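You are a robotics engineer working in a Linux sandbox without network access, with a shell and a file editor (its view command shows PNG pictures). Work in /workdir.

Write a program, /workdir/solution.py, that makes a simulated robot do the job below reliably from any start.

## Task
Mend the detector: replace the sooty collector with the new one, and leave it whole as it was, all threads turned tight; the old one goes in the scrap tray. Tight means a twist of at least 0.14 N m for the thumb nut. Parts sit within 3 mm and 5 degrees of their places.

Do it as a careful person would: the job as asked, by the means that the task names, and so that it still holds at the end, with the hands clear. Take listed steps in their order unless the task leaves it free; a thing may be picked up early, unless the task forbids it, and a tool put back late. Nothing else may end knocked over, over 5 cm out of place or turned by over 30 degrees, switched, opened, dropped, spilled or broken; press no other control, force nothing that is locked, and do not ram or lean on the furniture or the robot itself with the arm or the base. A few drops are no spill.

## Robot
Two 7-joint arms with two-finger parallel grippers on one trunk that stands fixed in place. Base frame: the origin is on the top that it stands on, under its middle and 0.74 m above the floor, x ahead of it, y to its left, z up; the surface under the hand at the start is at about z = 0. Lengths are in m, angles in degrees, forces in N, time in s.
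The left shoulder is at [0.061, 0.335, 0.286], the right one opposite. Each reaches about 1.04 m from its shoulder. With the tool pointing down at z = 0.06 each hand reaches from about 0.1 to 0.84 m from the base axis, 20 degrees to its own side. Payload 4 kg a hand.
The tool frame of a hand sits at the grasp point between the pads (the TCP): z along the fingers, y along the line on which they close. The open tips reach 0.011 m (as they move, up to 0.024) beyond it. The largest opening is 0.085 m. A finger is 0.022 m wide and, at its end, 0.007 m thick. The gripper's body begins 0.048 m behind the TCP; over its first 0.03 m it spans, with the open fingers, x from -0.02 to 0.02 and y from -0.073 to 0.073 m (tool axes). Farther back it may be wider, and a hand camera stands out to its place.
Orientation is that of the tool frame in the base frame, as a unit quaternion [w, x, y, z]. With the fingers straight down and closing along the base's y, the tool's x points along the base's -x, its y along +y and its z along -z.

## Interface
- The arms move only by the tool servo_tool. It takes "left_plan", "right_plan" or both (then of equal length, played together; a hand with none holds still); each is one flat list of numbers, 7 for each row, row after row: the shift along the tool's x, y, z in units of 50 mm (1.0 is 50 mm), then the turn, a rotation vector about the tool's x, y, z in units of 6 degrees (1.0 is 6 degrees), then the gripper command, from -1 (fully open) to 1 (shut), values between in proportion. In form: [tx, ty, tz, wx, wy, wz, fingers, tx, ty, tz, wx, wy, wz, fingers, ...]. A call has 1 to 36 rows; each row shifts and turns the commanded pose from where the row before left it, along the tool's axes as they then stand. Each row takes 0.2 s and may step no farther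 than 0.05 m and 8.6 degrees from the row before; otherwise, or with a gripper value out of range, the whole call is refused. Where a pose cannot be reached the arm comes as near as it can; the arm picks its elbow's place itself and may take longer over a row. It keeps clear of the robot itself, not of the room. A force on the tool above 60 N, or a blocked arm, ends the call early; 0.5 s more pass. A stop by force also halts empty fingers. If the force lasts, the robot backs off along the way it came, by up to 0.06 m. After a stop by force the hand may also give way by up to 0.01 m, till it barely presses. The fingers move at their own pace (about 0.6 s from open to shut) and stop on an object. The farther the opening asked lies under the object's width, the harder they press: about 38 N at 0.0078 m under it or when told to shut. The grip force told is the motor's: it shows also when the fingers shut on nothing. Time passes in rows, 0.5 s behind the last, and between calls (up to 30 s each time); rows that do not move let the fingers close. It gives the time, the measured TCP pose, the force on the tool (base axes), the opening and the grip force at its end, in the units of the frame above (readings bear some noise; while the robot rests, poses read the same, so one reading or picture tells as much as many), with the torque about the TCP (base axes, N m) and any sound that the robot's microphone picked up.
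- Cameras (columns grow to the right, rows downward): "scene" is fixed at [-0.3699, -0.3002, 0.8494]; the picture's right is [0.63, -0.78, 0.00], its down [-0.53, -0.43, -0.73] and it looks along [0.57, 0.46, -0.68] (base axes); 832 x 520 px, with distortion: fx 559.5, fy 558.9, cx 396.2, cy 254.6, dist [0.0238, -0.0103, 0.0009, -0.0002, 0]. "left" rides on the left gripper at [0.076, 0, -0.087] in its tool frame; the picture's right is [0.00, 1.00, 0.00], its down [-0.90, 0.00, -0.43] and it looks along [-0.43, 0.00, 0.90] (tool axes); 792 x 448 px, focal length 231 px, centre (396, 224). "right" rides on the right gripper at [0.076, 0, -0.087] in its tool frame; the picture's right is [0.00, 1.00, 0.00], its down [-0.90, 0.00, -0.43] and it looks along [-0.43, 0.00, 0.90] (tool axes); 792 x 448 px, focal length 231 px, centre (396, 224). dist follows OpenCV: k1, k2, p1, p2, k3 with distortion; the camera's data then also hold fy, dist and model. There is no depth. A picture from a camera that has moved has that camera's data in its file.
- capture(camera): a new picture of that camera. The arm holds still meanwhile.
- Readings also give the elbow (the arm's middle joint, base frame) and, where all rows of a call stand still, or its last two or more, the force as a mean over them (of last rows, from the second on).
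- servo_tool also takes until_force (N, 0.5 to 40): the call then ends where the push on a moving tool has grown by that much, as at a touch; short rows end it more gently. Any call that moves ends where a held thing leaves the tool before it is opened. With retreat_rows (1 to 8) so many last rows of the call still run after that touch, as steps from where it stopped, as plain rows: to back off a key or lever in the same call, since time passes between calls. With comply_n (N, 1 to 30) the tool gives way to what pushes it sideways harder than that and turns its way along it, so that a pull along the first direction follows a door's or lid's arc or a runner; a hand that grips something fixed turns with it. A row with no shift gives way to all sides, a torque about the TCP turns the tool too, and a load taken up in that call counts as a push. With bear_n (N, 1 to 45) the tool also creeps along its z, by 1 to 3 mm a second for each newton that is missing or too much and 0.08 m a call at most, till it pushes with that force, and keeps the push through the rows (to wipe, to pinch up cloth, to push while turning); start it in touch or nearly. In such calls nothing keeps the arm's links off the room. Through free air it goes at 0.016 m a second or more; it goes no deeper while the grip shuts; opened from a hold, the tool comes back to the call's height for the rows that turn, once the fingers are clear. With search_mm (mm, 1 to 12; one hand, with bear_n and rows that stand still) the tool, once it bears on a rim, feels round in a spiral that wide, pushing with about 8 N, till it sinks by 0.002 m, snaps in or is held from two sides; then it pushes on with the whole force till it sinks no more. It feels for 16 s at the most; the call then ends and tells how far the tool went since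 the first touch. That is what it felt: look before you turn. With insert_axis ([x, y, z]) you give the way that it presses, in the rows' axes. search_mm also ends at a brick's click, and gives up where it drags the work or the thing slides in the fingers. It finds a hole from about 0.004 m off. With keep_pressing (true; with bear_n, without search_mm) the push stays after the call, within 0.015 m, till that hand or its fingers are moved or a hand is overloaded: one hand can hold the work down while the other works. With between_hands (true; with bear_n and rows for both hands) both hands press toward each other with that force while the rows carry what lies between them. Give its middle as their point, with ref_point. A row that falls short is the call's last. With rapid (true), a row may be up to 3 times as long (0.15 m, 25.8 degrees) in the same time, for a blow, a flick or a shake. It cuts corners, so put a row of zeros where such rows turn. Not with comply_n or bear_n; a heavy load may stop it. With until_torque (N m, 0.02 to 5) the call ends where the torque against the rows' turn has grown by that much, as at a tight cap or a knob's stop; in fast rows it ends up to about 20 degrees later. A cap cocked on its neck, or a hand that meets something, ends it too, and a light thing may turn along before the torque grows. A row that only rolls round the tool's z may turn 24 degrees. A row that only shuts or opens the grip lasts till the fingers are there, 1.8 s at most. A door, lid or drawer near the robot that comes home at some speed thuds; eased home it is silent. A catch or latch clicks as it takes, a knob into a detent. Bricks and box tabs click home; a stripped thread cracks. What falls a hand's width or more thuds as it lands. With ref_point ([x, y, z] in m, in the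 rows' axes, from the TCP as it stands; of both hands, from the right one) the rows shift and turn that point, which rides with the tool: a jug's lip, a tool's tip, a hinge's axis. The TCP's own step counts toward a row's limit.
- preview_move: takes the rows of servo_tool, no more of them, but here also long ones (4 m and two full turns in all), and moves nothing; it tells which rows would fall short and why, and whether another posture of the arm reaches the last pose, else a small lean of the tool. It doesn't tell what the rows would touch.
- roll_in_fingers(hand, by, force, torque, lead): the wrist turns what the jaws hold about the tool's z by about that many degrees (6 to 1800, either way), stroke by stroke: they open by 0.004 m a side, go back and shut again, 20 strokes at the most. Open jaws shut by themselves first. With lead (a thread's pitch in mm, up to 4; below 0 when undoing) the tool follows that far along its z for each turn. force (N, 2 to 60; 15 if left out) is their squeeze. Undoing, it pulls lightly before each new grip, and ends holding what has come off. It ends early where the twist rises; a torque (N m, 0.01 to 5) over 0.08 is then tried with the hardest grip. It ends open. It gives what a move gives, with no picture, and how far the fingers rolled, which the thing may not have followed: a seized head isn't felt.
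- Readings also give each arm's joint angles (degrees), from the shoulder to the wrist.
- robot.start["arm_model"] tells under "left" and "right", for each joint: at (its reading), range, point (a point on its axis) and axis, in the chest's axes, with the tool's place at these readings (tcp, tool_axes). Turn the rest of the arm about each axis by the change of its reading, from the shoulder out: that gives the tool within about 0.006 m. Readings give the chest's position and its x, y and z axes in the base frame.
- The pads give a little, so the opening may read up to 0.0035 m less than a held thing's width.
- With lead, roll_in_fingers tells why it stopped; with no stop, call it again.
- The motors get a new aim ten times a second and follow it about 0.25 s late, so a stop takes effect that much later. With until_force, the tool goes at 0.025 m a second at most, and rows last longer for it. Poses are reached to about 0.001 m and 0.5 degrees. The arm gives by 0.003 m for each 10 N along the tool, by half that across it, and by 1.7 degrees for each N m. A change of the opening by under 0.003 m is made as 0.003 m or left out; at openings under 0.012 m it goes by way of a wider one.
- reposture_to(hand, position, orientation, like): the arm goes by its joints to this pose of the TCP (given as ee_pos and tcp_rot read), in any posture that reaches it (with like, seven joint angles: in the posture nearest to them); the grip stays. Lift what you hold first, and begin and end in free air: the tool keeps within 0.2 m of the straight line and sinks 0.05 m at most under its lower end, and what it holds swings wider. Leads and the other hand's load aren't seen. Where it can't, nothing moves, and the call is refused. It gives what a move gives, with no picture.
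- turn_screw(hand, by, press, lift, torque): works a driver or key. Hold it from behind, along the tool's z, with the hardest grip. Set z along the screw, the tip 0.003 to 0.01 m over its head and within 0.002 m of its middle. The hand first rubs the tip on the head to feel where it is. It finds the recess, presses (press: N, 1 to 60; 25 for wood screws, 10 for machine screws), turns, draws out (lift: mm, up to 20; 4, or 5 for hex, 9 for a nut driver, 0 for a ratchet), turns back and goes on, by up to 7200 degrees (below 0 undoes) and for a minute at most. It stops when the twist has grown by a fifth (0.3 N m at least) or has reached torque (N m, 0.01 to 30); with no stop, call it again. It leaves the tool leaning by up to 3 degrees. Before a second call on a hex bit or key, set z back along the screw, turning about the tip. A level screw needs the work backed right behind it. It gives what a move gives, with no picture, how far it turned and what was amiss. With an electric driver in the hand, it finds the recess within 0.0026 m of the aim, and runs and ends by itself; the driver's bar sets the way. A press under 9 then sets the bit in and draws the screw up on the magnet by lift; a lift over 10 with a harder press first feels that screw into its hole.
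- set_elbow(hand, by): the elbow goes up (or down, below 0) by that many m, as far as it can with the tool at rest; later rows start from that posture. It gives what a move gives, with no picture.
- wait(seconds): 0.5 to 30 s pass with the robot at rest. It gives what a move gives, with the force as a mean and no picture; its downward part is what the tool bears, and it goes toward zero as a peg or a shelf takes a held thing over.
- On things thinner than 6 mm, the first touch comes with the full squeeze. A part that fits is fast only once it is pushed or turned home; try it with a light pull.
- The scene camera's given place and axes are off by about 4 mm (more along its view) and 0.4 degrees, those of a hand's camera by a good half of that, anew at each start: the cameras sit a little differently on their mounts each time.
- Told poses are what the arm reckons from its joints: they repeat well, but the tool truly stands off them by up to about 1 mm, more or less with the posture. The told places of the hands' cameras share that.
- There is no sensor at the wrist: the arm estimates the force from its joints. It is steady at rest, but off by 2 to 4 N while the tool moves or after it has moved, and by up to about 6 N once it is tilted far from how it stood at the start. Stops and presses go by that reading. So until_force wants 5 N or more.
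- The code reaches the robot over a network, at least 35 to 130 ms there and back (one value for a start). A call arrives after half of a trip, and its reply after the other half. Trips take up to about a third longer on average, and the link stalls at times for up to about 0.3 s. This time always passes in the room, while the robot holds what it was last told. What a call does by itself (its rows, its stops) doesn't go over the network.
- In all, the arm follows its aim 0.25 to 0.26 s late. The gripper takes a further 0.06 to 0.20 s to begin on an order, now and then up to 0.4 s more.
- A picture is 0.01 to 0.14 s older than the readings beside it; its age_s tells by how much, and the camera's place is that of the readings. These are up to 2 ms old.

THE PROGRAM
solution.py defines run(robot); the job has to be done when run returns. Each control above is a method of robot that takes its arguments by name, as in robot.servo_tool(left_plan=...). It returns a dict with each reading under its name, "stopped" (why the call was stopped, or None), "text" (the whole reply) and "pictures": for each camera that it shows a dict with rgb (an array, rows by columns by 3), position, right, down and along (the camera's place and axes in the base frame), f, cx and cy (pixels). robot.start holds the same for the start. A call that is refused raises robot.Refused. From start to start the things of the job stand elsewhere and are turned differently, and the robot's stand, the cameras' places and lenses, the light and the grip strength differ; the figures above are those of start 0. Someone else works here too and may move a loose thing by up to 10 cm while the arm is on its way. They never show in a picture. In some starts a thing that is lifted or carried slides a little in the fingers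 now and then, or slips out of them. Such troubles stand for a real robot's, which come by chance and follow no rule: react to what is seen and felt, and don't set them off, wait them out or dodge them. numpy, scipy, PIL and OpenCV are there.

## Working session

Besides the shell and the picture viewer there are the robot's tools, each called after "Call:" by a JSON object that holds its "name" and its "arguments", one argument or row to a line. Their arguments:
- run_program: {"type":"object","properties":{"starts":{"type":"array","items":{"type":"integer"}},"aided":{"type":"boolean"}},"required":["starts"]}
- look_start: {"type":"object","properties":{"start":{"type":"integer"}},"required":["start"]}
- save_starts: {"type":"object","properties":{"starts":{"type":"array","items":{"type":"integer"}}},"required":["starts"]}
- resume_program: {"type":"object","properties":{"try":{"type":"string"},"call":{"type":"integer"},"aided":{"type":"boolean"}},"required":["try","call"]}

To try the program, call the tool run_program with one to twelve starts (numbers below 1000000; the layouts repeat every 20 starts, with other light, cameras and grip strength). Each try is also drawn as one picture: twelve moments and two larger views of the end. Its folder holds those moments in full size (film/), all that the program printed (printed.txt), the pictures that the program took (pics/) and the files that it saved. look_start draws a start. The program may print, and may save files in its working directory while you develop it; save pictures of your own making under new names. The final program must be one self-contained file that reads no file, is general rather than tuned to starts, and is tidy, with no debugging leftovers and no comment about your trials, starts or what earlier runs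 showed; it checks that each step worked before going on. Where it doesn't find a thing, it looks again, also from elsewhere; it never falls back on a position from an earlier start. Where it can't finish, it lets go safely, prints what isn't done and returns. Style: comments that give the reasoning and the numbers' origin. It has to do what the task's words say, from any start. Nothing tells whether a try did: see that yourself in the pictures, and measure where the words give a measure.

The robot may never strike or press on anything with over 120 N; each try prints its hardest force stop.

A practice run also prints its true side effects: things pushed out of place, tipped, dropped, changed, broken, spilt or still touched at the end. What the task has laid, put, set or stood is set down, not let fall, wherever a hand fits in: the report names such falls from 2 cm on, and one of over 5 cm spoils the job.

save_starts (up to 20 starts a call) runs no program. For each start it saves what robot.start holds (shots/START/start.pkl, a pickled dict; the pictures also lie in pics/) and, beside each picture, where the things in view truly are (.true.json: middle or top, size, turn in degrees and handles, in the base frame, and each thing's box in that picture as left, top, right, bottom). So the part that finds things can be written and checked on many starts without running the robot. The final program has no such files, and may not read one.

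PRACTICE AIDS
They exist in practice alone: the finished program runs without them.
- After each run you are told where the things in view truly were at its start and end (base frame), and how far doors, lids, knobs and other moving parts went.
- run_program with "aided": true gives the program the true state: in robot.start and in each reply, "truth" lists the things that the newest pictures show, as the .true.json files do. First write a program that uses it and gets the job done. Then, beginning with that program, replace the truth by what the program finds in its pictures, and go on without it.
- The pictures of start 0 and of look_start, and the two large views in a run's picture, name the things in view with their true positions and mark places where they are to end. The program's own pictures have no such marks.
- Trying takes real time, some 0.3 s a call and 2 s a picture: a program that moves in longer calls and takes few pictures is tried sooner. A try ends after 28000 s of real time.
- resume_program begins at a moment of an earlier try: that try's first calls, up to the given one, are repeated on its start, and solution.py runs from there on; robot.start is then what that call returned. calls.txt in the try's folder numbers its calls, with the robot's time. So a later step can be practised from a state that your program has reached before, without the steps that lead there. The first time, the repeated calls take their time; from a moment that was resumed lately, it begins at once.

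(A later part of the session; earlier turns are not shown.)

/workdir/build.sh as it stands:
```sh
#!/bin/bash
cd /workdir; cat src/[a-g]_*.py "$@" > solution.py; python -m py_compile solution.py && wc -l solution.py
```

```bash
cd /workdir; sed -n 1,400p src/g_job.py
```

```text
# ------------------------------------------------------------------------------------------------
# The job.
# ------------------------------------------------------------------------------------------------

SURVEY = np.array([0.18, 0.0, 0.33, 0.0, 0.0])   # sees the table between the arms, from over the leaflet
LOOKOUTS = [(0.2, 0.0)] + [(x, side * y) for x, y in ((0.2, 0.16), (0.08, 0.12), (0.34, 0.16), (0.28, 0.38))
                           for side in (1, -1)]
DETOURS = ((0.06, 0), (0, 0.05), (0, -0.05), (0.13, 0), (0.2, 0))     # to get round the post or an arm's foot
HOVER = 0.05             # above a grasp: the tips clear the part, and the camera sees it from near
WEAK, STRONG = 0.26, 0.42     # scores of a single picture: clutter often has the first, seldom the second
SEEN = 0.34              # the score from near that is good enough to go by
THREAD = 2200.0          # degrees from tight to off: a good six turns
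TIGHT = 0.3              # N m; twice the 0.14 asked for, as the wrist's estimate errs by up to 0.15
EASE = 150.0             # degrees by which one nut alone tips the plate; it is backed off so far till the other is on
NUT_GAP = NUT.width + 0.009     # the opening with which the fingers go back for another stroke


class Job:
    def __init__(self, robot):
        self.robot = robot
        # The arm that starts over the middle of the table does the work.
        self.side, self.idle = sorted(("left", "right"), key=lambda side: abs(robot.start[side + "_ee_pos"][1]))
        self.hand = Hand(robot, self.side)
        self.bench = self.load = self.came_from = None
        self.bumps = 0

    # -- Getting about -----------------------------------------------------------------------------

    def clearance(self, *without):
        return Clearance(self.bench, (*without, self.load and self.load.part))

    def moving_points(self):
        """The hand and its load, which may slide down till its top is at the fingertips."""
        points = hand_points(self.hand.opening)
        return np.vstack([points, self.load.points(slide=self.load.part.kind.reach)]) if self.load else points

    def route(self, goal, clearance, beyond):
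        """Corners of a way to the goal: up, level (if need be with a bend) and down again, no
        higher than it takes to pass everything by 0.01. The arm must also reach the poses `beyond`."""
        hand, points = self.hand, self.moving_points()
        middle = (hand.pose + goal) / 2
        detours = [[]] + [[middle + [x, y, 0, 0, 0]] for x, y in DETOURS]
        # Next to either end the way can't be roomier than that end is.
        ends = min(clearance.of(points, hand.pose), clearance.of(points, goal), 0.01)
        low, asked = max(hand.pose[2], goal[2]), 0
        heights = np.arange(low, max(low, SURVEY[2]) + 0.04, 0.02)
        # High up only the robot itself is near, and of that it keeps clear by its own model as well.
        for z, margin in [(z, 0.01) for z in heights] + [(z, 0.002) for z in heights if z > 0.2]:
            for detour in detours:
                corners = [raised(pose, z) for pose in (hand.pose, *detour, goal)]
                level = [p for a, b in zip(corners, corners[1:]) for p in between(a, b, 0.012, 8.0)]
                # Nor may it lead the wrist close by the shoulder.
                nearest = min(hand.stretch(corners[0]), hand.stretch(corners[-1]), 0.29) - 0.005
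                if all(clearance.of(points, p) >= (margin if 1 < i < len(level) - 2 else min(ends, margin))
                       and hand.stretch(p) > nearest for i, p in enumerate(level)):
                    if hand.can_follow([*corners, goal, *beyond]):
                        return [*corners, goal]
                    asked += 1
                    overhead = [raised(p, SURVEY[2]) for p in corners]
                    if asked == 4 or (asked == 1 and not hand.can_follow([*overhead, goal, *beyond])):
                        return None
        return None

    def approach(self, options, lift, without=(), sequel=lambda pose: []):
        """Go to `lift` above the best of the options and return it; None if there is no way to any.
        `sequel` gives the poses that the arm has to reach after one, or None if that is a dead end."""
        hand, near, way = self.hand, self.clearance(*without), self.clearance()
        load = self.load.points() if self.load else np.empty((0, 3))
        ranked, ruled_out, tries = [], np.empty((0, 5)), 0
        for option in options:
            pose = option.pose
            if hand.may_reach(pose):
                points = np.vstack([hand_points(option.gap or hand.opening), load])
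                low, high = (near.of(points, raised(pose, pose[2] + dz)) for dz in (0.002, lift))
                # The fingers feel their way down, so for a cornered part they may try without a margin.
                if high > 0 and (low > 0 or low == 0 and option.rough):
                    effort = hand.strain(pose) + abs(pose[3] - hand.pose[3]) / (200 if self.load else 400)
                    ranked.append((option.cost + Clearance.COSTS[min(low, high)] + effort, option))
        for _, option in sorted(ranked, key=itemgetter(0)):
            pose = option.pose
            # What is next to a pose that failed will hardly do better.
            if tries < 60 and not (np.abs(ruled_out - pose) < (0.015, 0.015, 0.015, 14, 10)).all(axis=1).any():
                ruled_out = np.vstack([ruled_out, pose])
                later = sequel(pose)
                if later is not None:
                    tries += 1
                    # A pose from which the hand couldn't rise again, as under the other arm, is a trap.
                    beyond = [pose, raised(pose, max(pose[2], 0.18)), *later]
                    if self.travel(self.route(raised(pose, pose[2] + lift), way, beyond)):
                        return option
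        return self.approach(options, lift, without, sequel) if tries and self.leave_corner() else None

    def travel(self, corners):
        """Follow a route, if there is one; True if the hand got to its end."""
        if not corners:
            return False
        self.came_from = self.hand.pose
        try:
            self.hand.move(*corners)
        except Failure:
            # The elbow isn't on the map. Other ways are tried, but not at any price.
            self.bumps += 1
            if self.bumps > 3:
                raise
            return False
        return self.hand.is_over(corners[-1])

    def find_headroom(self):
        """If the hand can't rise where it is, under the other arm's shoulder or with the wrist wound up,
        unwind it, move it aside or take it back to where it came from. True if it moved."""
        hand = self.hand
        if hand.can_follow([raised(hand.pose, SURVEY[2])]):
            return False
        goals = [hand.pose - [0, 0, 0, np.copysign(angle, hand.wrist_turn(hand.pose)), 0] for angle in (45, 90)]
        goals += [hand.pose + np.r_[far * heading(way), 0, 0] for far in (0.03, 0.06) for way in range(0, 360, 45)]
        goals += [] if self.came_from is None else [raised(self.came_from, hand.pose[2])]
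        clearance = self.clearance()
        for goal in goals:
            if clearance.of(self.moving_points(), goal) > 0:
                corners = self.route(goal, clearance, [raised(goal, SURVEY[2])])
                if corners:
                    hand.move(*corners)
                    return True
        return False

    def leave_corner(self):
        """Get out over the middle of the table. True if it moved; it does so only once between two goals."""
        if self.came_from is None:
            return False
        hand, moved, self.came_from = self.hand, self.find_headroom(), None
        for turned in (0, -45, 45):
            corners = self.route(np.array([*LOOKOUTS[0], 0.2, hand.pose[3] + turned, 0.0]), self.clearance(), [])
            if corners:
                hand.move(*corners[:-1])
                return True
        return moved

    def unflip(self):
        """Leaning may leave the wrist bent the other way, where its joints soon reach their ends.
        It is turned back where the hand, which may sink by 0.05 and tilt, still clears the leaflet."""
        hand = self.hand
        if hand.joints[5] * hand.easy_joints[5] < 0:
            poses = [np.array([*LOOKOUTS[0], 0.42, yaw, 0.0]) for yaw in yaws(0, 45)]
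            if self.approach([Option(abs(hand.wrist_turn(pose)) / 30, pose) for pose in poses], 0.0):
                hand.regain_posture()

    def look_at(self, point, distance, count=1, part=None):
        """Pictures of a point from different sides, with the TCP at this distance or as near as there
        is room; if they are to show a part, from sides on which nothing is in the way."""
        poses, costs = [], []
        for farther, pitch, yaw in product((0, 0.03, 0.06, 0.1), (0, -15, 15, -30, 30), yaws(0, 30)):
            # The point is kept 0.025 to the camera's side of the fingers, so that they don't hide it.
            poses.append(np.r_[point - turn(yaw, 180 + pitch) @ (0.025, 0, distance + farther), yaw, pitch])
            costs.append(20 * farther + abs(pitch) / 20)
        costs = np.add(costs, 6 * self.bench.concealed(part, poses) if part else 0)
        options, views = [Option(*entry) for entry in zip(costs, poses)], []
        while len(views) < count and self.approach(options, 0.0):
            options = [option for option in options if abs(wrap(option.pose[3] - self.hand.pose[3])) > 80]
            views.append(self.hand.look())
        return views

    # -- Finding things ----------------------------------------------------------------------------

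    def fold_idle_arm(self):
        """Swing the idle arm to its side, with the upper arm leaning outward instead of over the table."""
        outward = 1 if self.idle == "left" else -1
        with suppress(self.robot.Refused):      # where it stands it only leaves the other less room
            self.robot.reposture_to(hand=self.idle, position=[0.25, 0.68 * outward, 0.42], orientation=[0, 0, 1, 0],
                                    like=[-105, 36, -90, 75, 37, 104, -155])

    def find_detector(self):
        """Look over the table for the blue plate; returns the picture."""
        hand, patch = self.hand, Patch((0.15, 0), 0.45, 0.003)
        for shift in ((0, 0), (0.1, 0), (0, 0.1), (0, -0.1)):
            corners = [raised(hand.pose, max(hand.pose[2], SURVEY[2])), SURVEY + [*shift, 0, 0, 0]]
            if hand.can_follow(corners):
                hand.move(*corners)
                view = hand.look()
                # A whole plate scores about 0.6, as the nuts and the chimney cover the rest.
                blue = tinted(view, patch, PLATE.seat + PLATE.height, "brass", -1)
                score, centre, yaw = find_rectangle(blue, patch, PLATE.size)
                if score > 0.45:
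                    self.bench = Bench(centre, yaw)
                    return view
        raise Failure("could not find the detector")

    def find_tray(self, views):
        """Look for the red tray, first in the given pictures, then from other places."""
        patch = Patch((0.15, 0), 0.45, 0.003)
        for lookout in (None, *LOOKOUTS):
            for view in self.look_at(np.r_[lookout, 0], 0.28) if lookout else views:
                # Whole it scores over 0.9, half hidden by the fingers about 0.7.
                score, centre, yaw = find_rectangle(tinted(view, patch, TRAY_RIM, "red", 1), patch, TRAY_SIZE)
                if score > 0.62:
                    self.bench.tray = (centre, yaw)
                    return
        raise Failure("could not find the scrap tray")

    def measure_detector(self):
        """Calibrate the camera on the detector and put its parts on the map; returns the pictures."""
        hand, bench, views = self.hand, self.bench, []
        for height in (0.16, 0.18):
            # Four yaws over 225 degrees, about the middle of the wrist's range.
            here = np.array([*bench.centre, height, hand.pose[3], 0.0])
            middle = here[3] - hand.wrist_turn(here)
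            for turned in np.copysign(1, here[3] - middle) * np.array([140.0, 65.0, -10.0, -85.0]):
                if self.approach([Option(abs(d) / 20 + dz * 50, np.r_[here[:2], height + dz, middle + turned + d, 0])
                                  for d in (0, -20, 20, -40, 40) for dz in (0, 0.02, 0.04)], 0.0):
                    views.append(hand.look())
            if len(views) >= 3:
                (first, second, _), agree = calibrate(views, bench.centre, bench.yaw)
                if agree > 0.55:
                    bench.centre = (first + second) / 2
                    bench.yaw = float(np.degrees(np.arctan2(*(second - first)[::-1])))
                    bench.find_pipes(views)
                    return views
        raise Failure("could not make out the nuts and the chimney")

    def survey(self):
        self.fold_idle_arm()
        top = self.find_detector()
        bench = self.bench
        kinds = {"first thumb nut": NUT, "second thumb nut": NUT, "clamp plate": PLATE, "chimney": CHIMNEY,
                 "insulator ring": RING, "sooty collector": SOOTY}
        bench.parts = [Part(kind, name, np.zeros(5)) for name, kind in kinds.items()]
        *self.nuts, self.plate, self.chimney, self.ring, self.old = bench.parts

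        def draw_map():
            for part, point in zip(bench.parts, bench.studs + [bench.centre] * 4):
                self.seat(part, point)
            self.find_tray([top])
            bench.map_table(top)

        draw_map()
        views = self.measure_detector()
        draw_map()          # again, now with the camera's true mount
        self.new = Part(COLLECTOR, "new collector", np.array([*LOOKOUTS[0], 0.0, 0.0, 0.0]), seated=False)
        self.search(self.new, [top, *views])
        bench.parts.append(self.new)
        bench.map_table(top)

    def seat(self, part, point):
        part.place, part.seated = np.array([*point[:2], part.kind.seat, self.bench.yaw, 0.0]), True

    def sight(self, part, views, spots):
        """Update a part's place from near pictures; False if it is on none of these spots."""
        if not views or not len(spots):
            return False
        score, place, kind = max(locate(views, part.kind, spots, guess=part.place[3:]), key=itemgetter(0))
        if score < SEEN:
            return False
        if place[4] % 180 == 0:
            place[3] = part.place[3] + wrap(place[3] - part.place[3], 180) * (kind.length > 0)
        if place[4] == 0:
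            fitted, agree = fit(views[-1:], kind, place)
            place = fitted if agree > 0.3 else place
        part.kind, part.place = kind, place
        return True

    def leads(self, part, views):
        """The (score, place) at which each of these pictures, taken alone, seems to show the part."""
        found = []
        for view in views:
            spots = self.bench.worth_matching(part, view)
            for score, place, _ in locate([view], part.kind, spots, count=4) if len(spots) else []:
                # Clutter matches a lying part more easily than an upright one, and is densest on the detector.
                found.append((score - 0.03 * (place[4] != 0) - 0.06 * (part.kind.spot(place)[2] > TRAY_RIM), place))
        return found

    def confirm(self, part, lead):
        """Look at a lead from two sides. Returns whether the part is there, and the pictures."""
        bench, kind = self.bench, part.kind
        part.place = lead
        views = self.look_at(part.spot, part.top - part.spot[2] + 0.06, 2, part)
        if not self.sight(part, views, bench.footings(part, part.spot, 0.025, 0.001)):
            return False, views
        for seat in bench.seats(part):
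            if apart(seat, part.place) < 0.004 and abs(part.place[2] - kind.seat) < (0.008 if kind is NUT else 0.004):
                self.seat(part, seat)
        return True, views

    def search(self, part, views=()):
        """Find a part that isn't where it was. Strong leads are followed at once, weak ones after
        the whole table has been looked over."""
        bench, lookouts = self.bench, [part.place[:2], *LOOKOUTS]
        part.seated, bench.keep_out = False, bench.perch(part)
        # What is lost over its seat has most likely dropped back onto it.
        leads = [(0.5, np.array([*seat, bench.height_under(part, seat), 0, 0])) for seat in bench.seats(part)
                 if not views and apart(seat, part.place) < 0.015]

        def worth(lead):
            """A place loses credit each time that it is tried, till the part has been gripped."""
            return lead[0] - 0.12 * sum(apart(lead[1], place) < 0.015 for place in part.tried)

        for _ in range(len(lookouts) + 12):
            leads = sorted((lead for lead in leads + self.leads(part, views) if worth(lead) > WEAK), key=worth)
            if lookouts and not (leads and worth(leads[-1]) > STRONG):
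                views = self.look_at(np.r_[lookouts.pop(0), 0], 0.22)
            elif leads:
                best = leads[-1][1]
                part.tried.append(best)
                leads = [lead for lead in leads if apart(lead[1], best) >= 0.015]
                found, views = self.confirm(part, best)
                if found:
                    bench.keep_out = np.float32(0)
                    return
            else:
                break
        raise Failure(f"could not find the {part.name}")

    # -- Taking and setting down -------------------------------------------------------------------

    def hover(self, part, options, blocked):
        """Go above the best of these grasps, or else above a rough one. Sides from which the camera
        couldn't see the part count against a grasp, as do the poses at which the fingers were `blocked`."""
        bench = self.bench
        # The parts of the stack sit so close together that the map can't tell them apart.
        on_stack = part.seated or any(apart(part.place, seat) < 0.01 for seat in bench.seats(part))
        without = [part] + [p for p in bench.parts if p.seated and on_stack]

        def attempt(grasps):
            concealed = bench.concealed(part, [raised(o.pose, o.pose[2] + HOVER) for o in grasps])
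            repeats = [sum(abs(wrap(o.pose[3] - pose[3], 180)) < 25 for pose in blocked) for o in grasps]
            extras = 3 * concealed * (not part.seated) + 8 * np.array(repeats)
            return self.approach([o._replace(cost=o.cost + extra) for o, extra in zip(grasps, extras)], HOVER, without)

        self.hand.set_opening(gap_for(part.kind, part.place[4]))
        option = attempt(options) if part.seated or len(blocked) < 2 else None
        if not option and not part.seated:
            option = attempt(rough_grasps(part))
        if not option:
            raise Cornered(f"found no clear way to the {part.name}")
        self.hand.set_opening(option.gap)
        return option

    def reach_for(self, part, choose):
        """Bring the open fingers down around a part in one of the ways that `choose` gives for its
        place. Returns that option and whether the part was measured well."""
        hand, bench, settled, blocked = self.hand, self.bench, False, []
        for _ in range(9):
            kind, planned = part.kind, part.place
            option = self.hover(part, choose(planned), blocked)
            above, pose = hand.look(), option.pose
            moved = [p for p in bench.parts if p is not part and bench.misses(p, above)]
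            if moved:
                self.search(moved[0])
                continue
            if not (part.seated or settled):
                seen = self.sight(part, [above], Patch(part.spot, 0.025, 0.001).spots(part.spot[2]))
                turned = wrap(part.place[3] - planned[3])
                if not seen or part.kind is not kind or part.place[4] != planned[4] or abs(turned) > 45:
                    # One picture may miss it or mistake how it lies; two from different sides settle it.
                    settled = self.confirm(part, part.place)[0]
                    if not settled:
                        raise Lost
                    continue
                if apart(part.place, planned) > 0.006 or abs(turned) > 12:
                    continue
                pose = np.r_[part.place[:3] + turn(turned) @ (pose - planned)[:3], pose[3] + turned, pose[4]]
            hand.move(raised(pose, pose[2] + HOVER - 0.012))
            # The tips may graze the table 0.002 early; anything higher is in the way.
            hand.feel(pose[2], force=10, step=0.005, over=pose)
            if hand.pose[2] > pose[2] + 0.003 or not hand.is_over(pose):
                blocked, settled = blocked + [pose], False
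            elif part.seated or part.place[4] or option.rough:
                return option._replace(pose=pose), False
            else:
                # A second look, as it may have been moved meanwhile; the two give its height too.
                beside = hand.look()
                if not vanished(beside, kind, part.place):
                    place, agree = fit([above, beside], kind, part.place)
                    exact = agree > 0.35 and apart(place, part.place) < 0.003 and abs(place[2]) < 0.006
                    part.place = place if exact else part.place
                    return option._replace(pose=pose), exact
            hand.move(raised(pose, pose[2] + HOVER))
        raise Cornered(f"could not get the fingers around the {part.name}")

    def grip(self, part, option, measured):
        hand, kind, place = self.hand, part.kind, part.place
        hand.set_opening(None)
        if kind.length:
            # The jaws tell for certain whether the plate lies flat.
            part.kind, kind = PLATE, min(PLATE, EDGEWISE, key=lambda way: abs(way.width - hand.opening))
        widths = [2 * radius for radius, _, _ in kind.sections] if place[4] else [kind.width]
        least, most = (0.008, option.gap) if option.rough else (min(widths) - 0.0025, max(widths) + 0.0025)
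        if not least < hand.opening < most:
            self.back_off(kind)
            raise Lost
        hand.read(self.robot.wait(seconds=0.5))
        if option.rough and place[4]:
            # The jaws turn it the shorter way into line with them, about its middle.
            place = kind.resting(part.spot, place[3] + wrap(option.pose[3] - place[3], 180), place[4])
        if part.seated:
            part.seat_yaw = place[3] = option.pose[3]
        foot = orientation(hand.pose).T @ (place[:3] - hand.pose[:3])
        foot[1] = 0.0       # the jaws centre it
        if place[4]:
            # Its tilt counts as below 0 if its top points the other way than the hand's yaw.
            sense = 1 if abs(wrap(place[3] - hand.pose[3])) < 90 else -1
```

```bash
cd /workdir; sed -n 400,800p src/g_job.py
```

```text
            sense = 1 if abs(wrap(place[3] - hand.pose[3])) < 90 else -1
            sense = np.sign(option.tilt) if place[4] == 180 else sense
            self.load = Load(part, foot, 0.0, hand.pose[4] - sense * place[4], sense * abs(option.tilt))
        elif kind is EDGEWISE:
            fallen = (0, kind.radius + kind.height / 2, 0) - place[2] * UP @ orientation(hand.pose)
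            self.load = Load(part, foot + fallen, 0.0, hand.pose[4], edgewise=True)
        else:
            self.load = Load(part, foot, place[3] - option.pose[3], hand.pose[4], 0.0, measured and not option.pose[4])
        hand.holding = True

    def back_off(self, kind):
        self.hand.set_opening(max(self.hand.opening, kind.width) + 2 * PLAY)
        self.load = None
        self.hand.move(raised(self.hand.pose, self.hand.pose[2] + HOVER))

    def take(self, part, pitch):
        """Grip a part and draw it straight up till it is clear, even should it slide in the fingers."""
        hand = self.hand
        if sum(apart(place, part.place) < 0.015 for place in part.tried) >= 3 and not part.seated:
            raise Cornered(f"the {part.name} keeps slipping from the jaws where it is")
        self.unflip()
        if part.kind is NUT and part.seated:
            self.unscrew(part)
        else:
            self.grip(part, *self.reach_for(part, lambda place: grasps(part.kind, place, pitch)))
        foot, part.seated = self.load.place(hand.pose)[2], False
        rise = max(self.bench.height_under(part, part.spot) - foot, 0) + part.kind.reach + 0.005
        if hand.feel(hand.pose[2] + rise, force=20, step=0.005):
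            self.back_off(part.kind)
            raise Lost
        part.tried = []

    def drag(self, part):
        """Press the shut fingertips on a cornered part and slide it to where it can be gripped."""
        hand, kind, surface = self.hand, part.kind, part.surface
        clearance, heights = self.clearance(part), self.bench.heights((part,))
        resting = kind.resting(part.spot, part.place[3], kind.settled(part.place[4]))
        later = [o for o in grasps(kind, resting, 0.0) if o.pose[4] % 24 == 0 and hand.may_reach(o.pose)]

        def overlap(shift):
            return np.sum(self.bench.patch.lookup(heights, surface + shift[:3]) > surface[:, 2])

        def ease(shift):
            """The room for a grasp after this shift; of two that are as good the shorter wins."""
            margins = [clearance.of(hand_points(o.gap), o.pose + shift) for o in later]
            return np.mean(np.maximum(margins, 0)) + max(margins) - 0.02 * np.linalg.norm(shift)

        def slide(shift, pose):
            way = between(raised(pose, pose[2] + 0.002), raised(pose + shift, pose[2] + 0.002), 0.01, 1)
            return [pose + shift] if all(clearance.of(hand_points(0.0), p) > 0 for p in way) else None

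        shifts = [np.r_[length * heading(way), 0, 0] for length in (0.025, 0.05, 0.075) for way in range(0, 360, 30)]
        # The map is drawn a little large, so the part may seem to overlap something from the start.
        shifts = [s for s in shifts if max(overlap(share * s) for share in (0.25, 0.5, 0.75, 1)) <= overlap(0 * s)]
        hand.set_opening(0.0)
        for shift in sorted(shifts, key=ease, reverse=True)[:5] if later else []:
            option = self.approach(touches(part), HOVER, (part,), partial(slide, shift))
            if option:
                hand.feel(part.spot[2] + TIPS + 0.002, over=option.pose)
                # Aiming 0.003 lower than the touch presses with about 10 N.
                pressed = raised(option.pose, hand.pose[2] - 0.003)
                hand.play(hand.rows_through([pressed, *between(pressed, pressed + shift, 0.005, 1)]), until_force=30)
                hand.move(raised(hand.pose, hand.pose[2] + HOVER))
                part.place, part.tried = resting + shift, []
                return
        raise Failure(f"the {part.name} lies where the hand can't get at it")

    def set_down(self, pose):
        """Lower the load from above a pose till it stands, and let go."""
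        hand, load = self.hand, self.load
        level = load.part.kind.spot(load.place(pose))[2]
        hand.feel(pose[2] - 0.015, step=0.004, over=pose)
        released = load.released(hand.pose)
        load.part.place = raised(released, level + load.part.kind.span(released[4])[0])
        if load.edgewise:
            # One finger pushes its top 0.016 aside, twice what it takes, and it falls in under the other.
            hand.set_opening(gap_for(EDGEWISE))
            high = raised(hand.pose, EDGEWISE.height - EDGEWISE.reach + TIPS)
            hand.move(high, high + np.r_[(PLAY + 0.016) * heading(high[3] + 90), 0, 0])
        self.back_off(load.part.kind)

    def park(self, pitch=0.0):
        """Set the load on a free piece of table from which it can be taken on."""
        hand, load, bench, kind = self.hand, self.load, self.bench, self.load.part.kind
        room, spots, options = bench.room(load.part), bench.patch.xy[::8, ::8].reshape(-1, 2), []
        length = kind.length - kind.width if kind is PLATE else kind.height * (load.tilt % 180 != 0)
        if abs(load.tilt) == load.part.place[4]:
            load.part.awkward.append(load.part.spot)
        for spot in load.part.awkward:
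            spots = spots[np.linalg.norm(spots - spot[:2], axis=1) > 0.05]
        gap, clearance = max(gap_for(kind, load.tilt), hand.opening + 2 * PLAY), self.clearance()
        for yaw in yaws(0, 30):
            spine = np.outer((-0.5, 0, 0.5), length * heading(yaw)[:2])
            spare = bench.patch.lookup(room, spots[:, None] + spine).min(axis=1) - kind.radius - 0.005
            # Near the detector, but each mm of room around the part is worth 3 mm of way. As the room
            # ends at least 0.013 short of any other thing, a spot that lacks 0.012 is the last resort.
            costs = np.linalg.norm(spots - bench.centre, axis=1) - 3 * np.minimum(spare, 0.025) + 2 * (spare <= 0)
            options += [Option(10 * cost, load.pose((*spot, 0.0), yaw), gap)
                        for cost, spot in zip(costs[spare > -0.012], spots[spare > -0.012])]

        def next_grasp(pose):
            """The way to an easy grasp there that turns the part further or lets it be delivered."""
            place = load.released(pose)
            for o in sorted(grasps(kind, place, pitch), key=lambda o: o.cost + abs(o.pose[3] - pose[3]) / 400):
                useful = abs(o.tilt) < place[4] if place[4] else o.pose[4] == pitch
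                if useful and hand.may_reach(o.pose) and hand.strain(o.pose) < 1:
                    if clearance.of(hand_points(o.gap), raised(o.pose, o.pose[2] + 0.002)) >= 0.01:
                        return [raised(o.pose, 0.18), o.pose]
            return None

        lift, as_wanted = kind.reach + 0.008, load.tilt == 0 and abs(load.pitch - pitch) < 1.5
        option = not as_wanted and self.approach(options, lift, sequel=next_grasp) or self.approach(options, lift)
        if not option:
            raise Failure(f"found no place to set down the {load.part.name}")
        self.set_down(option.pose)

    def still_held(self):
        """Whether a load that was reported gone has only shifted between the fingers. Down on the stack
        they would close on what it was threaded on, so there they let go in any case."""
        hand, part = self.hand, self.load.part
        part.place, tips = self.load.place(hand.pose), hand.pose[:3] + TIPS * hand.axes[:, 2]
        if tips[2] < self.bench.height_under(part, tips):
            self.back_off(part.kind)
        elif not hand.grips():
            self.load = None
        return self.load is not None

    def carry(self, part, deliver=None, pitch=0.0):
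        """Take a part and hand it to `deliver`, or else stand it on the table. If it gets lost it is
        searched for; if it can't be delivered the way it is held, it is set down and taken afresh."""
        for _ in range(12):
            try:
                if not self.load:
                    self.take(part, pitch)
                upright = self.load.tilt == 0
                if deliver and deliver():
                    return
                self.park(pitch)
                if upright and not deliver:
                    return
            except Cornered:
                if part.seated:
                    raise
                self.drag(part)
                self.search(part)
            except Lost:
                if self.load and self.still_held():
                    self.load.exact = False
                else:
                    self.search(part)
        raise Failure(f"could not keep hold of the {part.name}")

    # -- The scrap tray ----------------------------------------------------------------------------

    def tray_options(self, load, gap):
        centre, yaw = self.bench.tray
        spots = [(x, y) for x in (-0.025, 0, 0.025) for y in (-0.012, 0, 0.012)]
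        return [Option(20 * np.hypot(*spot), load.pose((*(centre + turn(yaw)[:2, :2] @ spot), TRAY_FLOOR), turned), gap)
                for spot in spots for turned in yaws(0, 30)]

    def pitch_for_tray(self):
        """The least lean of the fingers on the old collector at which the arm can reach the tray."""
        clearance, points = self.clearance(), hand_points(gap_for(SOOTY))
        for pitch in sorted(LEANS, key=abs):
            foot = -hold(SOOTY, 0.0, pitch, 0.0)[0] @ turn(0, 180 + pitch)
            poses = [option.pose for option in self.tray_options(Load(self.old, foot, 0.0, pitch), 0.0)]
            good = [self.hand.may_reach(p) and clearance.of(points, raised(p, p[2] + 0.01)) >= 0.007 for p in poses]
            if sum(good) >= 6:
                return pitch
        raise Failure("the scrap tray is out of reach")

    def set_in_tray(self):
        for _ in range(4):
            before = self.bench.tray[0]
            option = self.approach(self.tray_options(self.load, self.hand.opening + 2 * PLAY), 0.07)
            if not option:
                return False
            self.find_tray([self.hand.look()])
            if apart(self.bench.tray[0], before) < 0.01:
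                self.set_down(option.pose)
                return True
        return False

    def scrapped(self):
        """Look whether the old collector is in the tray."""
        views = self.look_at(self.old.spot, 0.16, part=self.old)
        self.find_tray(views)
        if not self.sight(self.old, views, Patch(self.old.spot, 0.02, 0.001).spots(TRAY_FLOOR)):
            self.search(self.old)
        return self.bench.patch.lookup(self.bench.in_tray(), self.old.spot)

    def scrap(self):
        """See to it that the old collector is in the tray."""
        for _ in range(4):
            if not self.old.seated and self.scrapped():
                return
            self.carry(self.old, self.set_in_tray, self.pitch_for_tray())
        raise Failure("the sooty collector does not stay in the tray")

    # -- Fitting -----------------------------------------------------------------------------------

    def load_stray(self, lowest):
        """How far the load shows from where it is taken to be in the fingers."""
        view = self.hand.look()
        return stray(view, self.load.part.kind, self.load.place(self.hand.pose), lowest)

    def load_is_down(self):
        """Whether the load has come down with the hand, rather than been pushed up in the fingers."""
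        if self.load.part is self.ring:
            # Its top then lies in the hand's shadow, but the collector's bright tip shows above it.
            return stray(self.hand.look(), COLLECTOR, self.new.place, 0) < 0.003
        return self.load_stray(0) < 0.002

    def fit_on(self, spot, turned):
        """Lower the load onto a spot of the detector, with the hand at one of these (cost, yaw).
        False if it won't go down or has slid in the fingers; the hand is then above it again."""
        hand, load, bench, kind = self.hand, self.load, self.bench, self.load.part.kind
        if not load.exact:
            return False
        entry = bench.height_under(load.part, spot)
        lift = kind.reach + 0.004
        options = [Option(cost, load.pose(raised(spot, entry + 0.004), yaw), gap_for(kind)) for cost, yaw in turned]
        option = self.approach(options, lift, [p for p in bench.parts if p.seated])
        if not option:
            raise Failure(f"found no clear way to the detector with the {load.part.name}")
        pose = load.pose(spot, option.pose[3])
        for _ in range(3):
            if self.load_stray(kind.reach) > 0.0015:
                break
            # The joints stick by up to 1 mm, so the aim is corrected twice on the way down.
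            for height in (0.004, 0.0):
                hand.move(raised(pose, option.pose[2] + height))
            # A chamfer that guides the part feels like a touch at first, but gives way to twice that.
            for force in (TOUCH + 1, 2 * TOUCH + 2):
                if hand.pose[2] - pose[2] > 0.0015:
                    hand.feel(pose[2] - 0.005, force, step=0.0025, over=pose)
            if hand.pose[2] - pose[2] > 0.0015:
                hand.play([hand.row()] * 2, bear_n=8, search_mm=4)
            if abs(hand.pose[2] - pose[2]) < 0.0025 and apart(hand.pose, pose) < 0.003 and self.load_is_down():
                return True
            hand.feel(option.pose[2] + lift, force=25, step=0.005)
            hand.move(raised(pose, option.pose[2] + lift))
        return False

    def stack(self, part):
        """Put a part on the detector's axis, if it can be done turned the way it was."""

        def deliver():
            first = part.seat_yaw - self.load.yaw
            turned = [(3 * (abs(wrap(yaw - first)) > 1), yaw) for yaw in yaws(first, 180 if part.kind is PLATE else 15)]
            if not self.fit_on(np.r_[self.bench.centre, part.kind.seat], turned):
                return False
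            self.back_off(part.kind)
            self.seat(part, self.bench.centre)
            return True

        self.carry(part, deliver)

    # -- The thumb nuts ----------------------------------------------------------------------------

    def nut_height(self, turned):
        """The TCP's height for the deepest hold on a nut that is so many degrees off tight."""
        return np.interp(turned, (0, THREAD), (NUT.seat, NUT_LOOSE)) + NUT.height - NUT.reach + TIPS

    def sweep(self, stud):
        """The widest turn, up to 188 degrees, that the hand can make on a stud: its pose on a tight
        nut at the end from which it tightens, and the angle."""
        self.find_headroom()
        hand, points = self.hand, hand_points(gap_for(NUT))
        clearance = self.clearance(*[p for p in self.bench.parts if p.seated])
        pose = np.array([*stud[:2], self.nut_height(0), hand.pose[3], 0.0])
        step = STROKE / 2
        poses = [np.r_[pose[:3], pose[3] - hand.wrist_turn(pose) - step * i, 0] for i in range(-13, 14)]
        free = [hand.may_reach(p) and clearance.of(points, p) >= 0.002 for p in poses]
        for count in (16, 12, 8, 6, 4, 2):
            for first in sorted(range(len(poses) - count), key=lambda i: abs(i + count / 2 - 13)):
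                start, end = poses[first], poses[first + count]
                way = [raised(hand.pose, 0.25), raised(start, 0.25), start, end, raised(end, 0.25)]
                if all(free[first:first + count + 1]) and hand.can_follow(way):
                    return start, step * count
        raise Failure("there is no room to turn a thumb nut")

    def unscrew(self, nut):
        """Turn a nut off its stud. A light pull before each new grip tells when it is free, so a
        loose nut is never let go; ends holding it."""
        hand = self.hand
        pose, angle = self.sweep(nut.place)
        pose[3] -= angle
        self.reach_for(nut, lambda _: [Option(0.0, pose, gap_for(NUT))])
        for turned in np.arange(angle, 2 * THREAD, angle):
            hand.twist(-angle)
            if hand.stopped:
                raise Failure(f"the {nut.name} would not turn: {hand.stopped}")
            # A nut that still holds may only make the arm give, by 0.003 for 10 N, without a stop.
            if not hand.feel(pose[2] + 0.006, force=8) and hand.pose[2] > pose[2] + 0.0035:
                self.load = Load(nut, max(pose[2] - NUT_LOOSE, TIPS) * UP, 0.0, 0.0)
                return
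            pose[2] = self.nut_height(turned + angle)
            hand.wind_back(pose, NUT_GAP)
        raise Failure(f"the {nut.name} does not come off")

    def turn_nut(self, pose, angle, degrees):
        """Turn the nut between the fingers by so much, in strokes within a sweep, whatever it takes."""
        count = int(np.ceil(abs(degrees) / angle))
        for _ in range(count):
            self.hand.wind_back(pose - [0, 0, 0, angle * (degrees < 0), 0], NUT_GAP)
            self.hand.twist(degrees / count)

    def tighten(self, nut, pose, angle, ease=0.0):
        """Run the nut between the fingers down till it is tight, and then `ease` degrees back.
        Returns whether it is seen down on the plate."""
        hand, turned, firm = self.hand, 0.0, 0
        # Side loads can feign a rise of the twist, so it has to come early in three strokes running.
        while firm < 3 and turned < 1.5 * THREAD:
            if turned:
                hand.wind_back(pose, NUT_GAP)
            stroke = hand.twist(angle, until_torque=TIGHT)
            turned += max(stroke, 5)
            firm = firm + 1 if hand.stopped and stroke < 70 else 0
        # One more turn leaves no doubt: the pads slip on the knurl well before the thread would suffer.
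        self.turn_nut(pose, angle, 360)
        self.turn_nut(pose, angle, -ease)
        hand.wind_back(pose, NUT_GAP)
        down = stray(hand.look(), NUT, nut.place, 0.002) < 0.0022      # off its thread it would stray by 0.004
        self.back_off(NUT)
        return down

    def screw_on(self, nut, stud, ease=0.0):
        def deliver():
            pose, angle = self.sweep(stud)
            if not self.fit_on(np.r_[stud, NUT_LOOSE], [(0, pose[3])]):
                return False
            self.load = None
            self.seat(nut, stud)
            if not self.tighten(nut, pose, angle, ease):
                raise Lost      # it has missed its thread or jammed on it, so it has to come off again
            return True

        self.carry(nut, deliver)

    def retighten(self, nut):
        self.unflip()
        pose, angle = self.sweep(nut.place)
        self.reach_for(nut, lambda _: [Option(0.0, pose, gap_for(NUT))])
        if not self.tighten(nut, pose, angle):
            raise Failure(f"the {nut.name} does not come down on the plate")

    # -- From start to end -------------------------------------------------------------------------

    def steps(self):
        return [
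            ("finding the parts", self.survey),
            ("taking off the first nut", lambda: self.carry(self.nuts[0])),
            ("taking off the second nut", lambda: self.carry(self.nuts[1])),
            ("taking off the clamp plate", lambda: self.carry(self.plate)),
            ("taking off the chimney", lambda: self.carry(self.chimney)),
            ("taking off the insulator ring", lambda: self.carry(self.ring)),
            ("scrapping the sooty collector", self.scrap),
            ("fitting the new collector", lambda: self.stack(self.new)),
            ("fitting the insulator ring", lambda: self.stack(self.ring)),
            ("fitting the chimney", lambda: self.stack(self.chimney)),
            ("fitting the clamp plate", lambda: self.stack(self.plate)),
            ("screwing on the first nut", lambda: self.screw_on(self.nuts[0], self.bench.studs[0], EASE)),
            ("screwing on the second nut", lambda: self.screw_on(self.nuts[1], self.bench.studs[1])),
            ("tightening the first nut", lambda: self.retighten(self.nuts[0])),
            ("checking the scrap tray", self.scrap),
        ]

    def withdraw(self):
        """Set down whatever is still in the fingers, on free table or else right below, and rise clear."""
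        hand = self.hand
        for put_down in (self.park, lambda: self.set_down(raised(hand.pose, 0.02))):
            if self.load:
                with suppress(Failure, Lost, self.robot.Refused):
                    put_down()
                self.load = self.load if hand.holding else None
        with suppress(Failure, self.robot.Refused):
            hand.set_opening(hand.opening + 2 * PLAY)
            hand.feel(max(hand.pose[2], 0.25), force=20, step=0.02)


def run(robot):
    job = Job(robot)
    steps = job.steps()
    for number, (name, step) in enumerate(steps):
        try:
            step()
        except Exception as reason:      # whatever went wrong, the hand must still let go safely
            print(f"Stopped while {name}: {str(reason) or 'a part went missing'}.")
            print("Not done:", "; ".join(later for later, _ in steps[number:]) + ".")
            break
    else:
        print("The collector is replaced, both nuts are tight and the old collector is in the tray.")
    job.withdraw()
```

```bash
cd /workdir; cat dev/resume.py; echo ------; cat dev/again.py; echo -----; cat dev/sum.sh; cat /tmp/show.sh; ls runs | tail -8
```

```text
# resume.py run call part  -> /tmp/res.py : rebuilds the job's state from the truth, then recovers that part
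import sys,pickle,re,numpy as np
run,call,which=sys.argv[1],int(sys.argv[2]),sys.argv[3]
L=[l for l in pickle.load(open(f'/workdir/runs/{run}/looks.pkl','rb')) if l['n']<=call+14]
n=int(run.split('start')[1]); side='left' if n%20==19 else 'right'
st0=pickle.load(open(f'/workdir/shots/{n%20}/start.pkl','rb')); m=st0['arm_model'][side]; st0={k:v for k,v in st0.items() if k.startswith(side)}
known={}; nuts=[]
for l in L:
    N=[t for t in l['truth'] or [] if t['name']=='thumb nut']
    if len(N)==2: nuts=N
    for t in l['truth'] or []:
        if 'centre' in t and not (t['name']=='insulator ring' and abs(t['centre'][2]-0.049)<0.002): known[t['name']]=t
        if t['name']=='detector chimney' and 'c0' not in known: known['c0']=t['centre']
c0=known['c0']
P={k:(known[v]['centre'],known[v]['yaw']) if v in known else ([*c0[:2],0.07],0) for k,v in dict(plate='clamp plate',chimney='detector chimney',ring='insulator ring',old='sooty collector',new='new collector').items()}
for i,t in enumerate(sorted(nuts,key=lambda t:t['centre'][2])): P[f'nut{i}']=(t['centre'],0)
print(P)
open('/tmp/res.py','w').write(f'''

def _res_steps(self):
    def setup():
        hand=self.hand; hand.mount[:]={np.round(L[-1]['mount'],6).tolist()}; hand.table_colour=np.array({L[-1]['colour'].tolist()},np.float32)
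        hand.set_opening(0.06); hand.feel(max(hand.pose[2],0.2),20,0.02)
        hand.move(raised(hand.pose,0.33),np.r_[SURVEY[:3],360*round(hand.pose[3]/360),0]); top=hand.look()
        b=self.bench=Bench(np.array({c0[:2]}),90.0); b.pipes=b.pipes_on({1 if side=='left' else -1})
        kinds = {{"first thumb nut": NUT, "second thumb nut": NUT, "clamp plate": PLATE, "chimney": CHIMNEY,"insulator ring": RING, "sooty collector": SOOTY,"new collector":COLLECTOR}}
        b.parts=[Part(k,n,np.zeros(5)) for n,k in kinds.items()]
        *self.nuts, self.plate, self.chimney, self.ring, self.old, self.new = b.parts
        get=lambda name:self.nuts[int(name[-1])] if name.startswith('nut') else getattr(self,name)
        for name,(c,yaw) in {P}.items():
            p=get(name)
            if c[2]>0.06: self.seat(p,np.array(c))
            else: p.place=np.array([*c[:2],0,yaw,0.]); p.seated=False
        self.find_tray([top]); b.map_table(top); self.lost=get({which!r}); self.search(self.lost)
    def deliver():
        if self.load.tilt or not self.load.exact: return False
        _log('RECOVERED',self.lost,_S(_T(self.lost.name))); self.park(); return True
    return [('setup',setup),('recover',lambda:self.carry(self.lost,deliver))]
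_steps=_res_steps
_init=Hand.__init__
def _init2(self,robot,side):
    robot.start.setdefault('arm_model',{{side:{{'axis':{np.array(m['axis']).tolist()},'tool_axes':{np.array(m['tool_axes']).tolist()}}}}})
    _init(self,robot,side); self.wrist_offset=None; self.read({st0!r}); self.easy_joints,self.easy_offset=self.joints,self.wrist_offset; self.read(robot.start)
Hand.__init__=_init2
''')
------
# again.py RUN CALL [last step]  -> /tmp/res.py : restores the job's saved state at that call and goes on from there
import sys,pickle,zlib,base64
run,call=sys.argv[1],int(sys.argv[2]); S=pickle.load(open(f'/workdir/runs/{run}/states.pkl','rb'))
if call not in S: print({n:pickle.loads(zlib.decompress(s))['tag'] for n,s in S.items() if abs(n-call)<150}); sys.exit()
count=int(sys.argv[3]) if len(sys.argv)>3 else 99
open('/tmp/res.py','w').write(f"""
_ST=_pk.loads(_zl.decompress(_b64.b64decode({base64.b64encode(S[call])!r})))
_STATE['n']={call}
def _job_init(self,robot):
    self.robot=robot; self.side,self.idle=_ST['side'],_ST['idle']; self.load=self.came_from=None; self.bumps=0
    h=self.hand=Hand.__new__(Hand); vars(h).update(_ST['hand']); h.robot=robot
    b=self.bench=Bench(_ST['bench']['centre'],_ST['bench']['yaw']); vars(b).update(_ST['bench'])
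    b.parts=[Part(**dict(p,kind=_KINDS[p['kind']])) for p in _ST['parts']]
    *self.nuts, self.plate, self.chimney, self.ring, self.old, self.new = b.parts
    if _ST['load']: self.load=Load(**dict(_ST['load'],part=b.parts[_ST['load']['part']]))
Job.__init__=_job_init
_all_steps=_steps
def _steps(self):
    L=_all_steps(self); i=[n for n,_ in L].index(_ST['step']); L=L[i:i+{count}]
    if _ST['tag'][0]=='search':
        L.insert(0,('search',lambda:self.search([p for p in self.bench.parts if p.name==_ST['tag'][1]][0])))
    return L
""")
print(pickle.loads(zlib.decompress(S[call]))['tag'])
-----
#!/bin/bash
# sum.sh RUN : searches, replies, low elbows
for d in /workdir/runs/$1_start*; do f=$d/log.txt; echo "$(basename $d): $(grep '> search' $f | tail -n +2 | awk '{printf "%s:%s_%s ", $1,$5,$6}') | low $(grep 'LOW elbow' $f | tail -1 | awk '{print $1,$5,$6,$7}') raised $(grep -c 'ELBOW raised' $f) | fitFalse $(grep -c 'fit_on -> False' $f) | sweeps $(grep 'sweep ->' $f | awk '{printf "%d ",$NF}')"; grep "reply" $f | grep -v "torque\|twist" | cut -c1-150 | head -6; done
show () 
{ 
    awk -v a=$2 -v b=$3 '{ if ($1+0>0) n=$1+0; if (n>=a && n<=b) print }' runs/$1/log.txt | grep -v "= locate\|> take\|= fit\|= feel\|= leads -> ()" | cut -c1-${W:-150}
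}
052_start404
052_start406
052_start410
052_start416
052_start419
053_start307
054_start307
055_start307
```

```bash
cd /workdir; . /tmp/show.sh; W=170 show 052_start416 530 575 | grep -v preview | head -60; echo; W=170 show 052_start419 290 330 | grep -v preview | head -50
```

```text
532 t=914     = twist 180.000 -> 179.528  21.500 (-0.510 0.660 0.340) 
536 t=920     = twist -150.000 -> -149.765  21.500 (-0.390 -0.020 0.080) 
541 t=924     stray mm 0.520 K0.0216 0.002
543 t=927   < tighten -> True 
543 t=927 STEP screwing on the second nut
          T new c[0.138, 0.186, 0.07]y64.0t0 detec[0.138, 0.186, 0.083]y-101.0t0 clamp[0.139, 0.186, 0.085]y-90.0t1 thumb[-0.003, 0.2, 0.007]y-94.0t0 thumb[0.138, 0.135, 
543 t=927 > carry second thumb nut f
546 t=937     = approach -> O(0.0 [-0.0021 0.1998 0.0265 -180.0 0.0] t0 g40) 
548 t=938     = sight -> True second thumb nut [-0.0030 0.1999 -0.0000 -180.0 0.0] 
          T thumb[-0.003, 0.2, 0.007]y-94.0t0 thumb[0.138, 0.135, 0.097]y-62.0t0 
552 t=944     = reach_for -> (O(0.0 [-0.0030 0.1999 0.0265 -180.0 0.0] t0 g40) True) second thumb nut [-0.0029 0.2000 -0.0003 -180.0 0.0] 
555 t=948     ! grip Lost 
555 t=948   ! take Lost 
555 t=948   > search second thumb nut
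557 t=951     = approach -> O(0.0 [-0.0279 0.2000 0.2200 -180.0 0.0] t0 g0) 
559 t=952     = leads -> ((0.582 [-0.0540 0.1228 0.0040 289.0 40.0]) (0.002 [0.0964 -0.0995 0.0040 0.0 0.0]) (-0.028 [0.0926 -0.0665 0.0150 277.0 90.0]) (-0.030 [0.1116 -
559 t=952     > confirm second thumb nut [-0.0540 0.1228 0.0040 289.0 40.0]
561 t=966       = approach -> O(5.2 [-0.0072 0.1185 0.0725 0.0 15.0] t0 g0) 
565 t=970          ELBOW raised (0.333 -0.047 0.435) (0.274 -0.063 0.531) (-0.007 0.118 0.073)
573 t=980       = approach -> O(6.6 [-0.0183 0.1185 0.1093 -180.0 -30.0] t0 g0) 
575 t=982       = sight -> True second thumb nut [-0.0516 0.1195 0.0075 170.0 60.0] 
          T thumb[-0.06, 0.121, 0.007]y-95.0t0 thumb[0.138, 0.135, 0.097]y-62.0t0 
575 t=982     < confirm -> (True (V V)) 

290 t=510   = approach -> O(0.5 [0.0824 0.1331 0.0454 120.0 -18.1] t0 g34) 
292 t=512   = find_tray -> None ([0.0840 0.1590] 92.000) 
295 t=518   = set_down [0.0824 0.1331 0.0454 120.0 -18.1] -> None [0.0825 0.1328 0.0957 119.7 -18.2] 
295 t=518 > scrapped
297 t=522   = approach -> O(0.8 [0.0948 0.1288 0.1650 150.0 -15.0] t0 g0) 
299 t=523   = find_tray -> None ([0.0840 0.1650] 88.000) 
299 t=523   = sight -> True sooty collector [0.0793 0.1380 0.0040 120.1 0.0] 
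          T sooty[0.079, 0.137, 0.026]y32.0t0 
299 t=523 < scrapped -> True 
299 t=523 STEP fitting the new collector
          T insul[0.062, -0.135, 0.049]y92.0t0 new c[0.148, 0.03, 0.022]y59.0t0 detec[0.222, -0.201, 0.033]y90.0t0 clamp[0.221, -0.025, 0.005]y90.0t0 thumb[0.174, -0.12, 
299 t=523 > carry new collector f
302 t=534     = approach -> O(0.0 [0.1484 0.0306 0.0390 0.0 0.0] t0 g33) 
304 t=535     = sight -> True new collector [0.1485 0.0304 0.0000 0.0 0.0] 
          T new c[0.148, 0.03, 0.022]y59.0t0 
308 t=542     = reach_for -> (O(0.0 [0.1485 0.0304 0.0390 0.0 0.0] t0 g33) True) new collector [0.1484 0.0305 0.0001 0.0 0.0] cpu5
310 t=544     = grip -> None 16.000 [-0.0006 0.0000 0.0382] 0.344 0.000 True 
311 t=546   > fit_on [0.0620 -0.1348 0.0480] list49
313    reply ['heard: thud', 'stopped in row 14 (left hand): the held thing left the tool; the commanded pose is now the measured one']
313 t=551     ! approach Lost 
313 t=551   ! fit_on Lost 
314 t=552   > search new collector
316 t=555     = approach -> O(0.0 [0.1601 -0.0759 0.2200 0.0 0.0] t0 g0) 
318 t=556     = leads -> ((0.364 [0.0640 -0.1278 0.0920 0.0 180.0]) (0.375 [0.1977 -0.0317 0.0145 11.0 98.5]) (0.405 [0.1856 -0.0223 0.0192 2.2 68.4]) (0.327 [0.1931 -0.0
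320 t=572     = approach -> O(0.0 [0.2217 0.0125 0.2200 30.0 0.0] t0 g0) 
322 t=573     = leads -> ((0.373 [0.2349 -0.0210 0.0166 -171.0 56.0]) (0.291 [0.1229 0.2349 0.0061 229.0 50.0]) (0.283 [0.0618 -0.0551 0.0062 -2.2 50.9]) (0.274 [0.1235 0
324 t=585     = approach -> O(0.0 [0.2217 0.1725 0.2200 30.0 0.0] t0 g0) 
326 t=586     = leads -> ((0.411 [0.2290 -0.0235 0.0056 174.0 44.0]) (0.322 [0.2276 -0.0185 0.0149 151.0 38.0]) (0.257 [0.2349 0.0382 0.0061 163.0 50.0]) (0.258 [0.0364 0
328 t=599     = approach -> O(0.0 [0.2217 -0.1475 0.2200 30.0 0.0] t0 g0) 
330 t=600     = leads -> ((0.449 [0.1942 -0.0333 0.0248 3.3 113.4]) (0.356 [0.0774 -0.1430 0.0929 146.6 149.1]) (0.376 [0.2300 -0.0297 0.0166 -149.0 56.0]) (0.301 [0.0901
330 t=600     > confirm new collector [0.1942 -0.0333 0.0248 3.3 113.4]
```

```bash
cd /workdir; python dev/resume.py 052_start419 314 new && ./build.sh dev/shim.py /tmp/res.py
```

```text
{'plate': ([0.222, -0.025, 0.005], 91.0), 'chimney': ([0.222, -0.201, 0.033], 90.0), 'ring': ([0.142, -0.184, 0.007], 151.0), 'old': ([0.079, 0.137, 0.026], 32.0), 'new': ([0.214, -0.031, 0.016], 116.0), 'nut0': ([0.174, -0.12, 0.007], 0), 'nut1': ([0.141, -0.057, 0.007], 0)}
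2114 solution.py
```

Call:
{"name": "resume_program", "arguments": {
  "try": "052_start419",
  "call": 314,
  "aided": true
}}

```text
start 419: the program ran to its end; ended at 1173 s after 153 calls; force stops 0; side effects: none; picture: runs/056_start419/film.png
truly, at the start (base frame, m): new collector middle [0.148, 0.03, 0.022], turned 59.0 degrees; detector chimney middle [0.062, -0.135, 0.083], turned 90.0 degrees; clamp plate middle [0.062, -0.135, 0.085], turned 90.0 degrees; thumb nut middle [0.062, -0.185, 0.097], turned 90.0 degrees; thumb nut middle [0.062, -0.085, 0.097], turned 90.0 degrees; scrap tray top [0.082, 0.165, 0.004], turned 90.0 degrees
truly, at the end (base frame, m): insulator ring middle [0.062, -0.135, 0.049], turned 92.0 degrees; new collector middle [0.214, -0.031, 0.016], turned 116.0 degrees; insulator ring middle [0.142, -0.184, 0.007], turned 151.0 degrees; detector chimney middle [0.222, -0.201, 0.033], turned 90.0 degrees; clamp plate middle [0.222, -0.025, 0.005], turned 91.0 degrees; thumb nut middle [0.174, -0.12, 0.007], turned 155.0 degrees; thumb nut middle [0.141, -0.057, 0.007], turned 175.0 degrees; sooty collector middle [0.079, 0.137, 0.026], turned 32.0 degrees; scrap tray top [0.082, 0.165, 0.004], turned 90.0 degrees; scrap tray middle [0.082, 0.165, 0.013], turned 90.0 degrees; leaflet middle [-0.239, -0.089, 0.133], turned 93.0 degrees
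Stopped while setup: could not find the new collector.
Not done: setup; recover.
```

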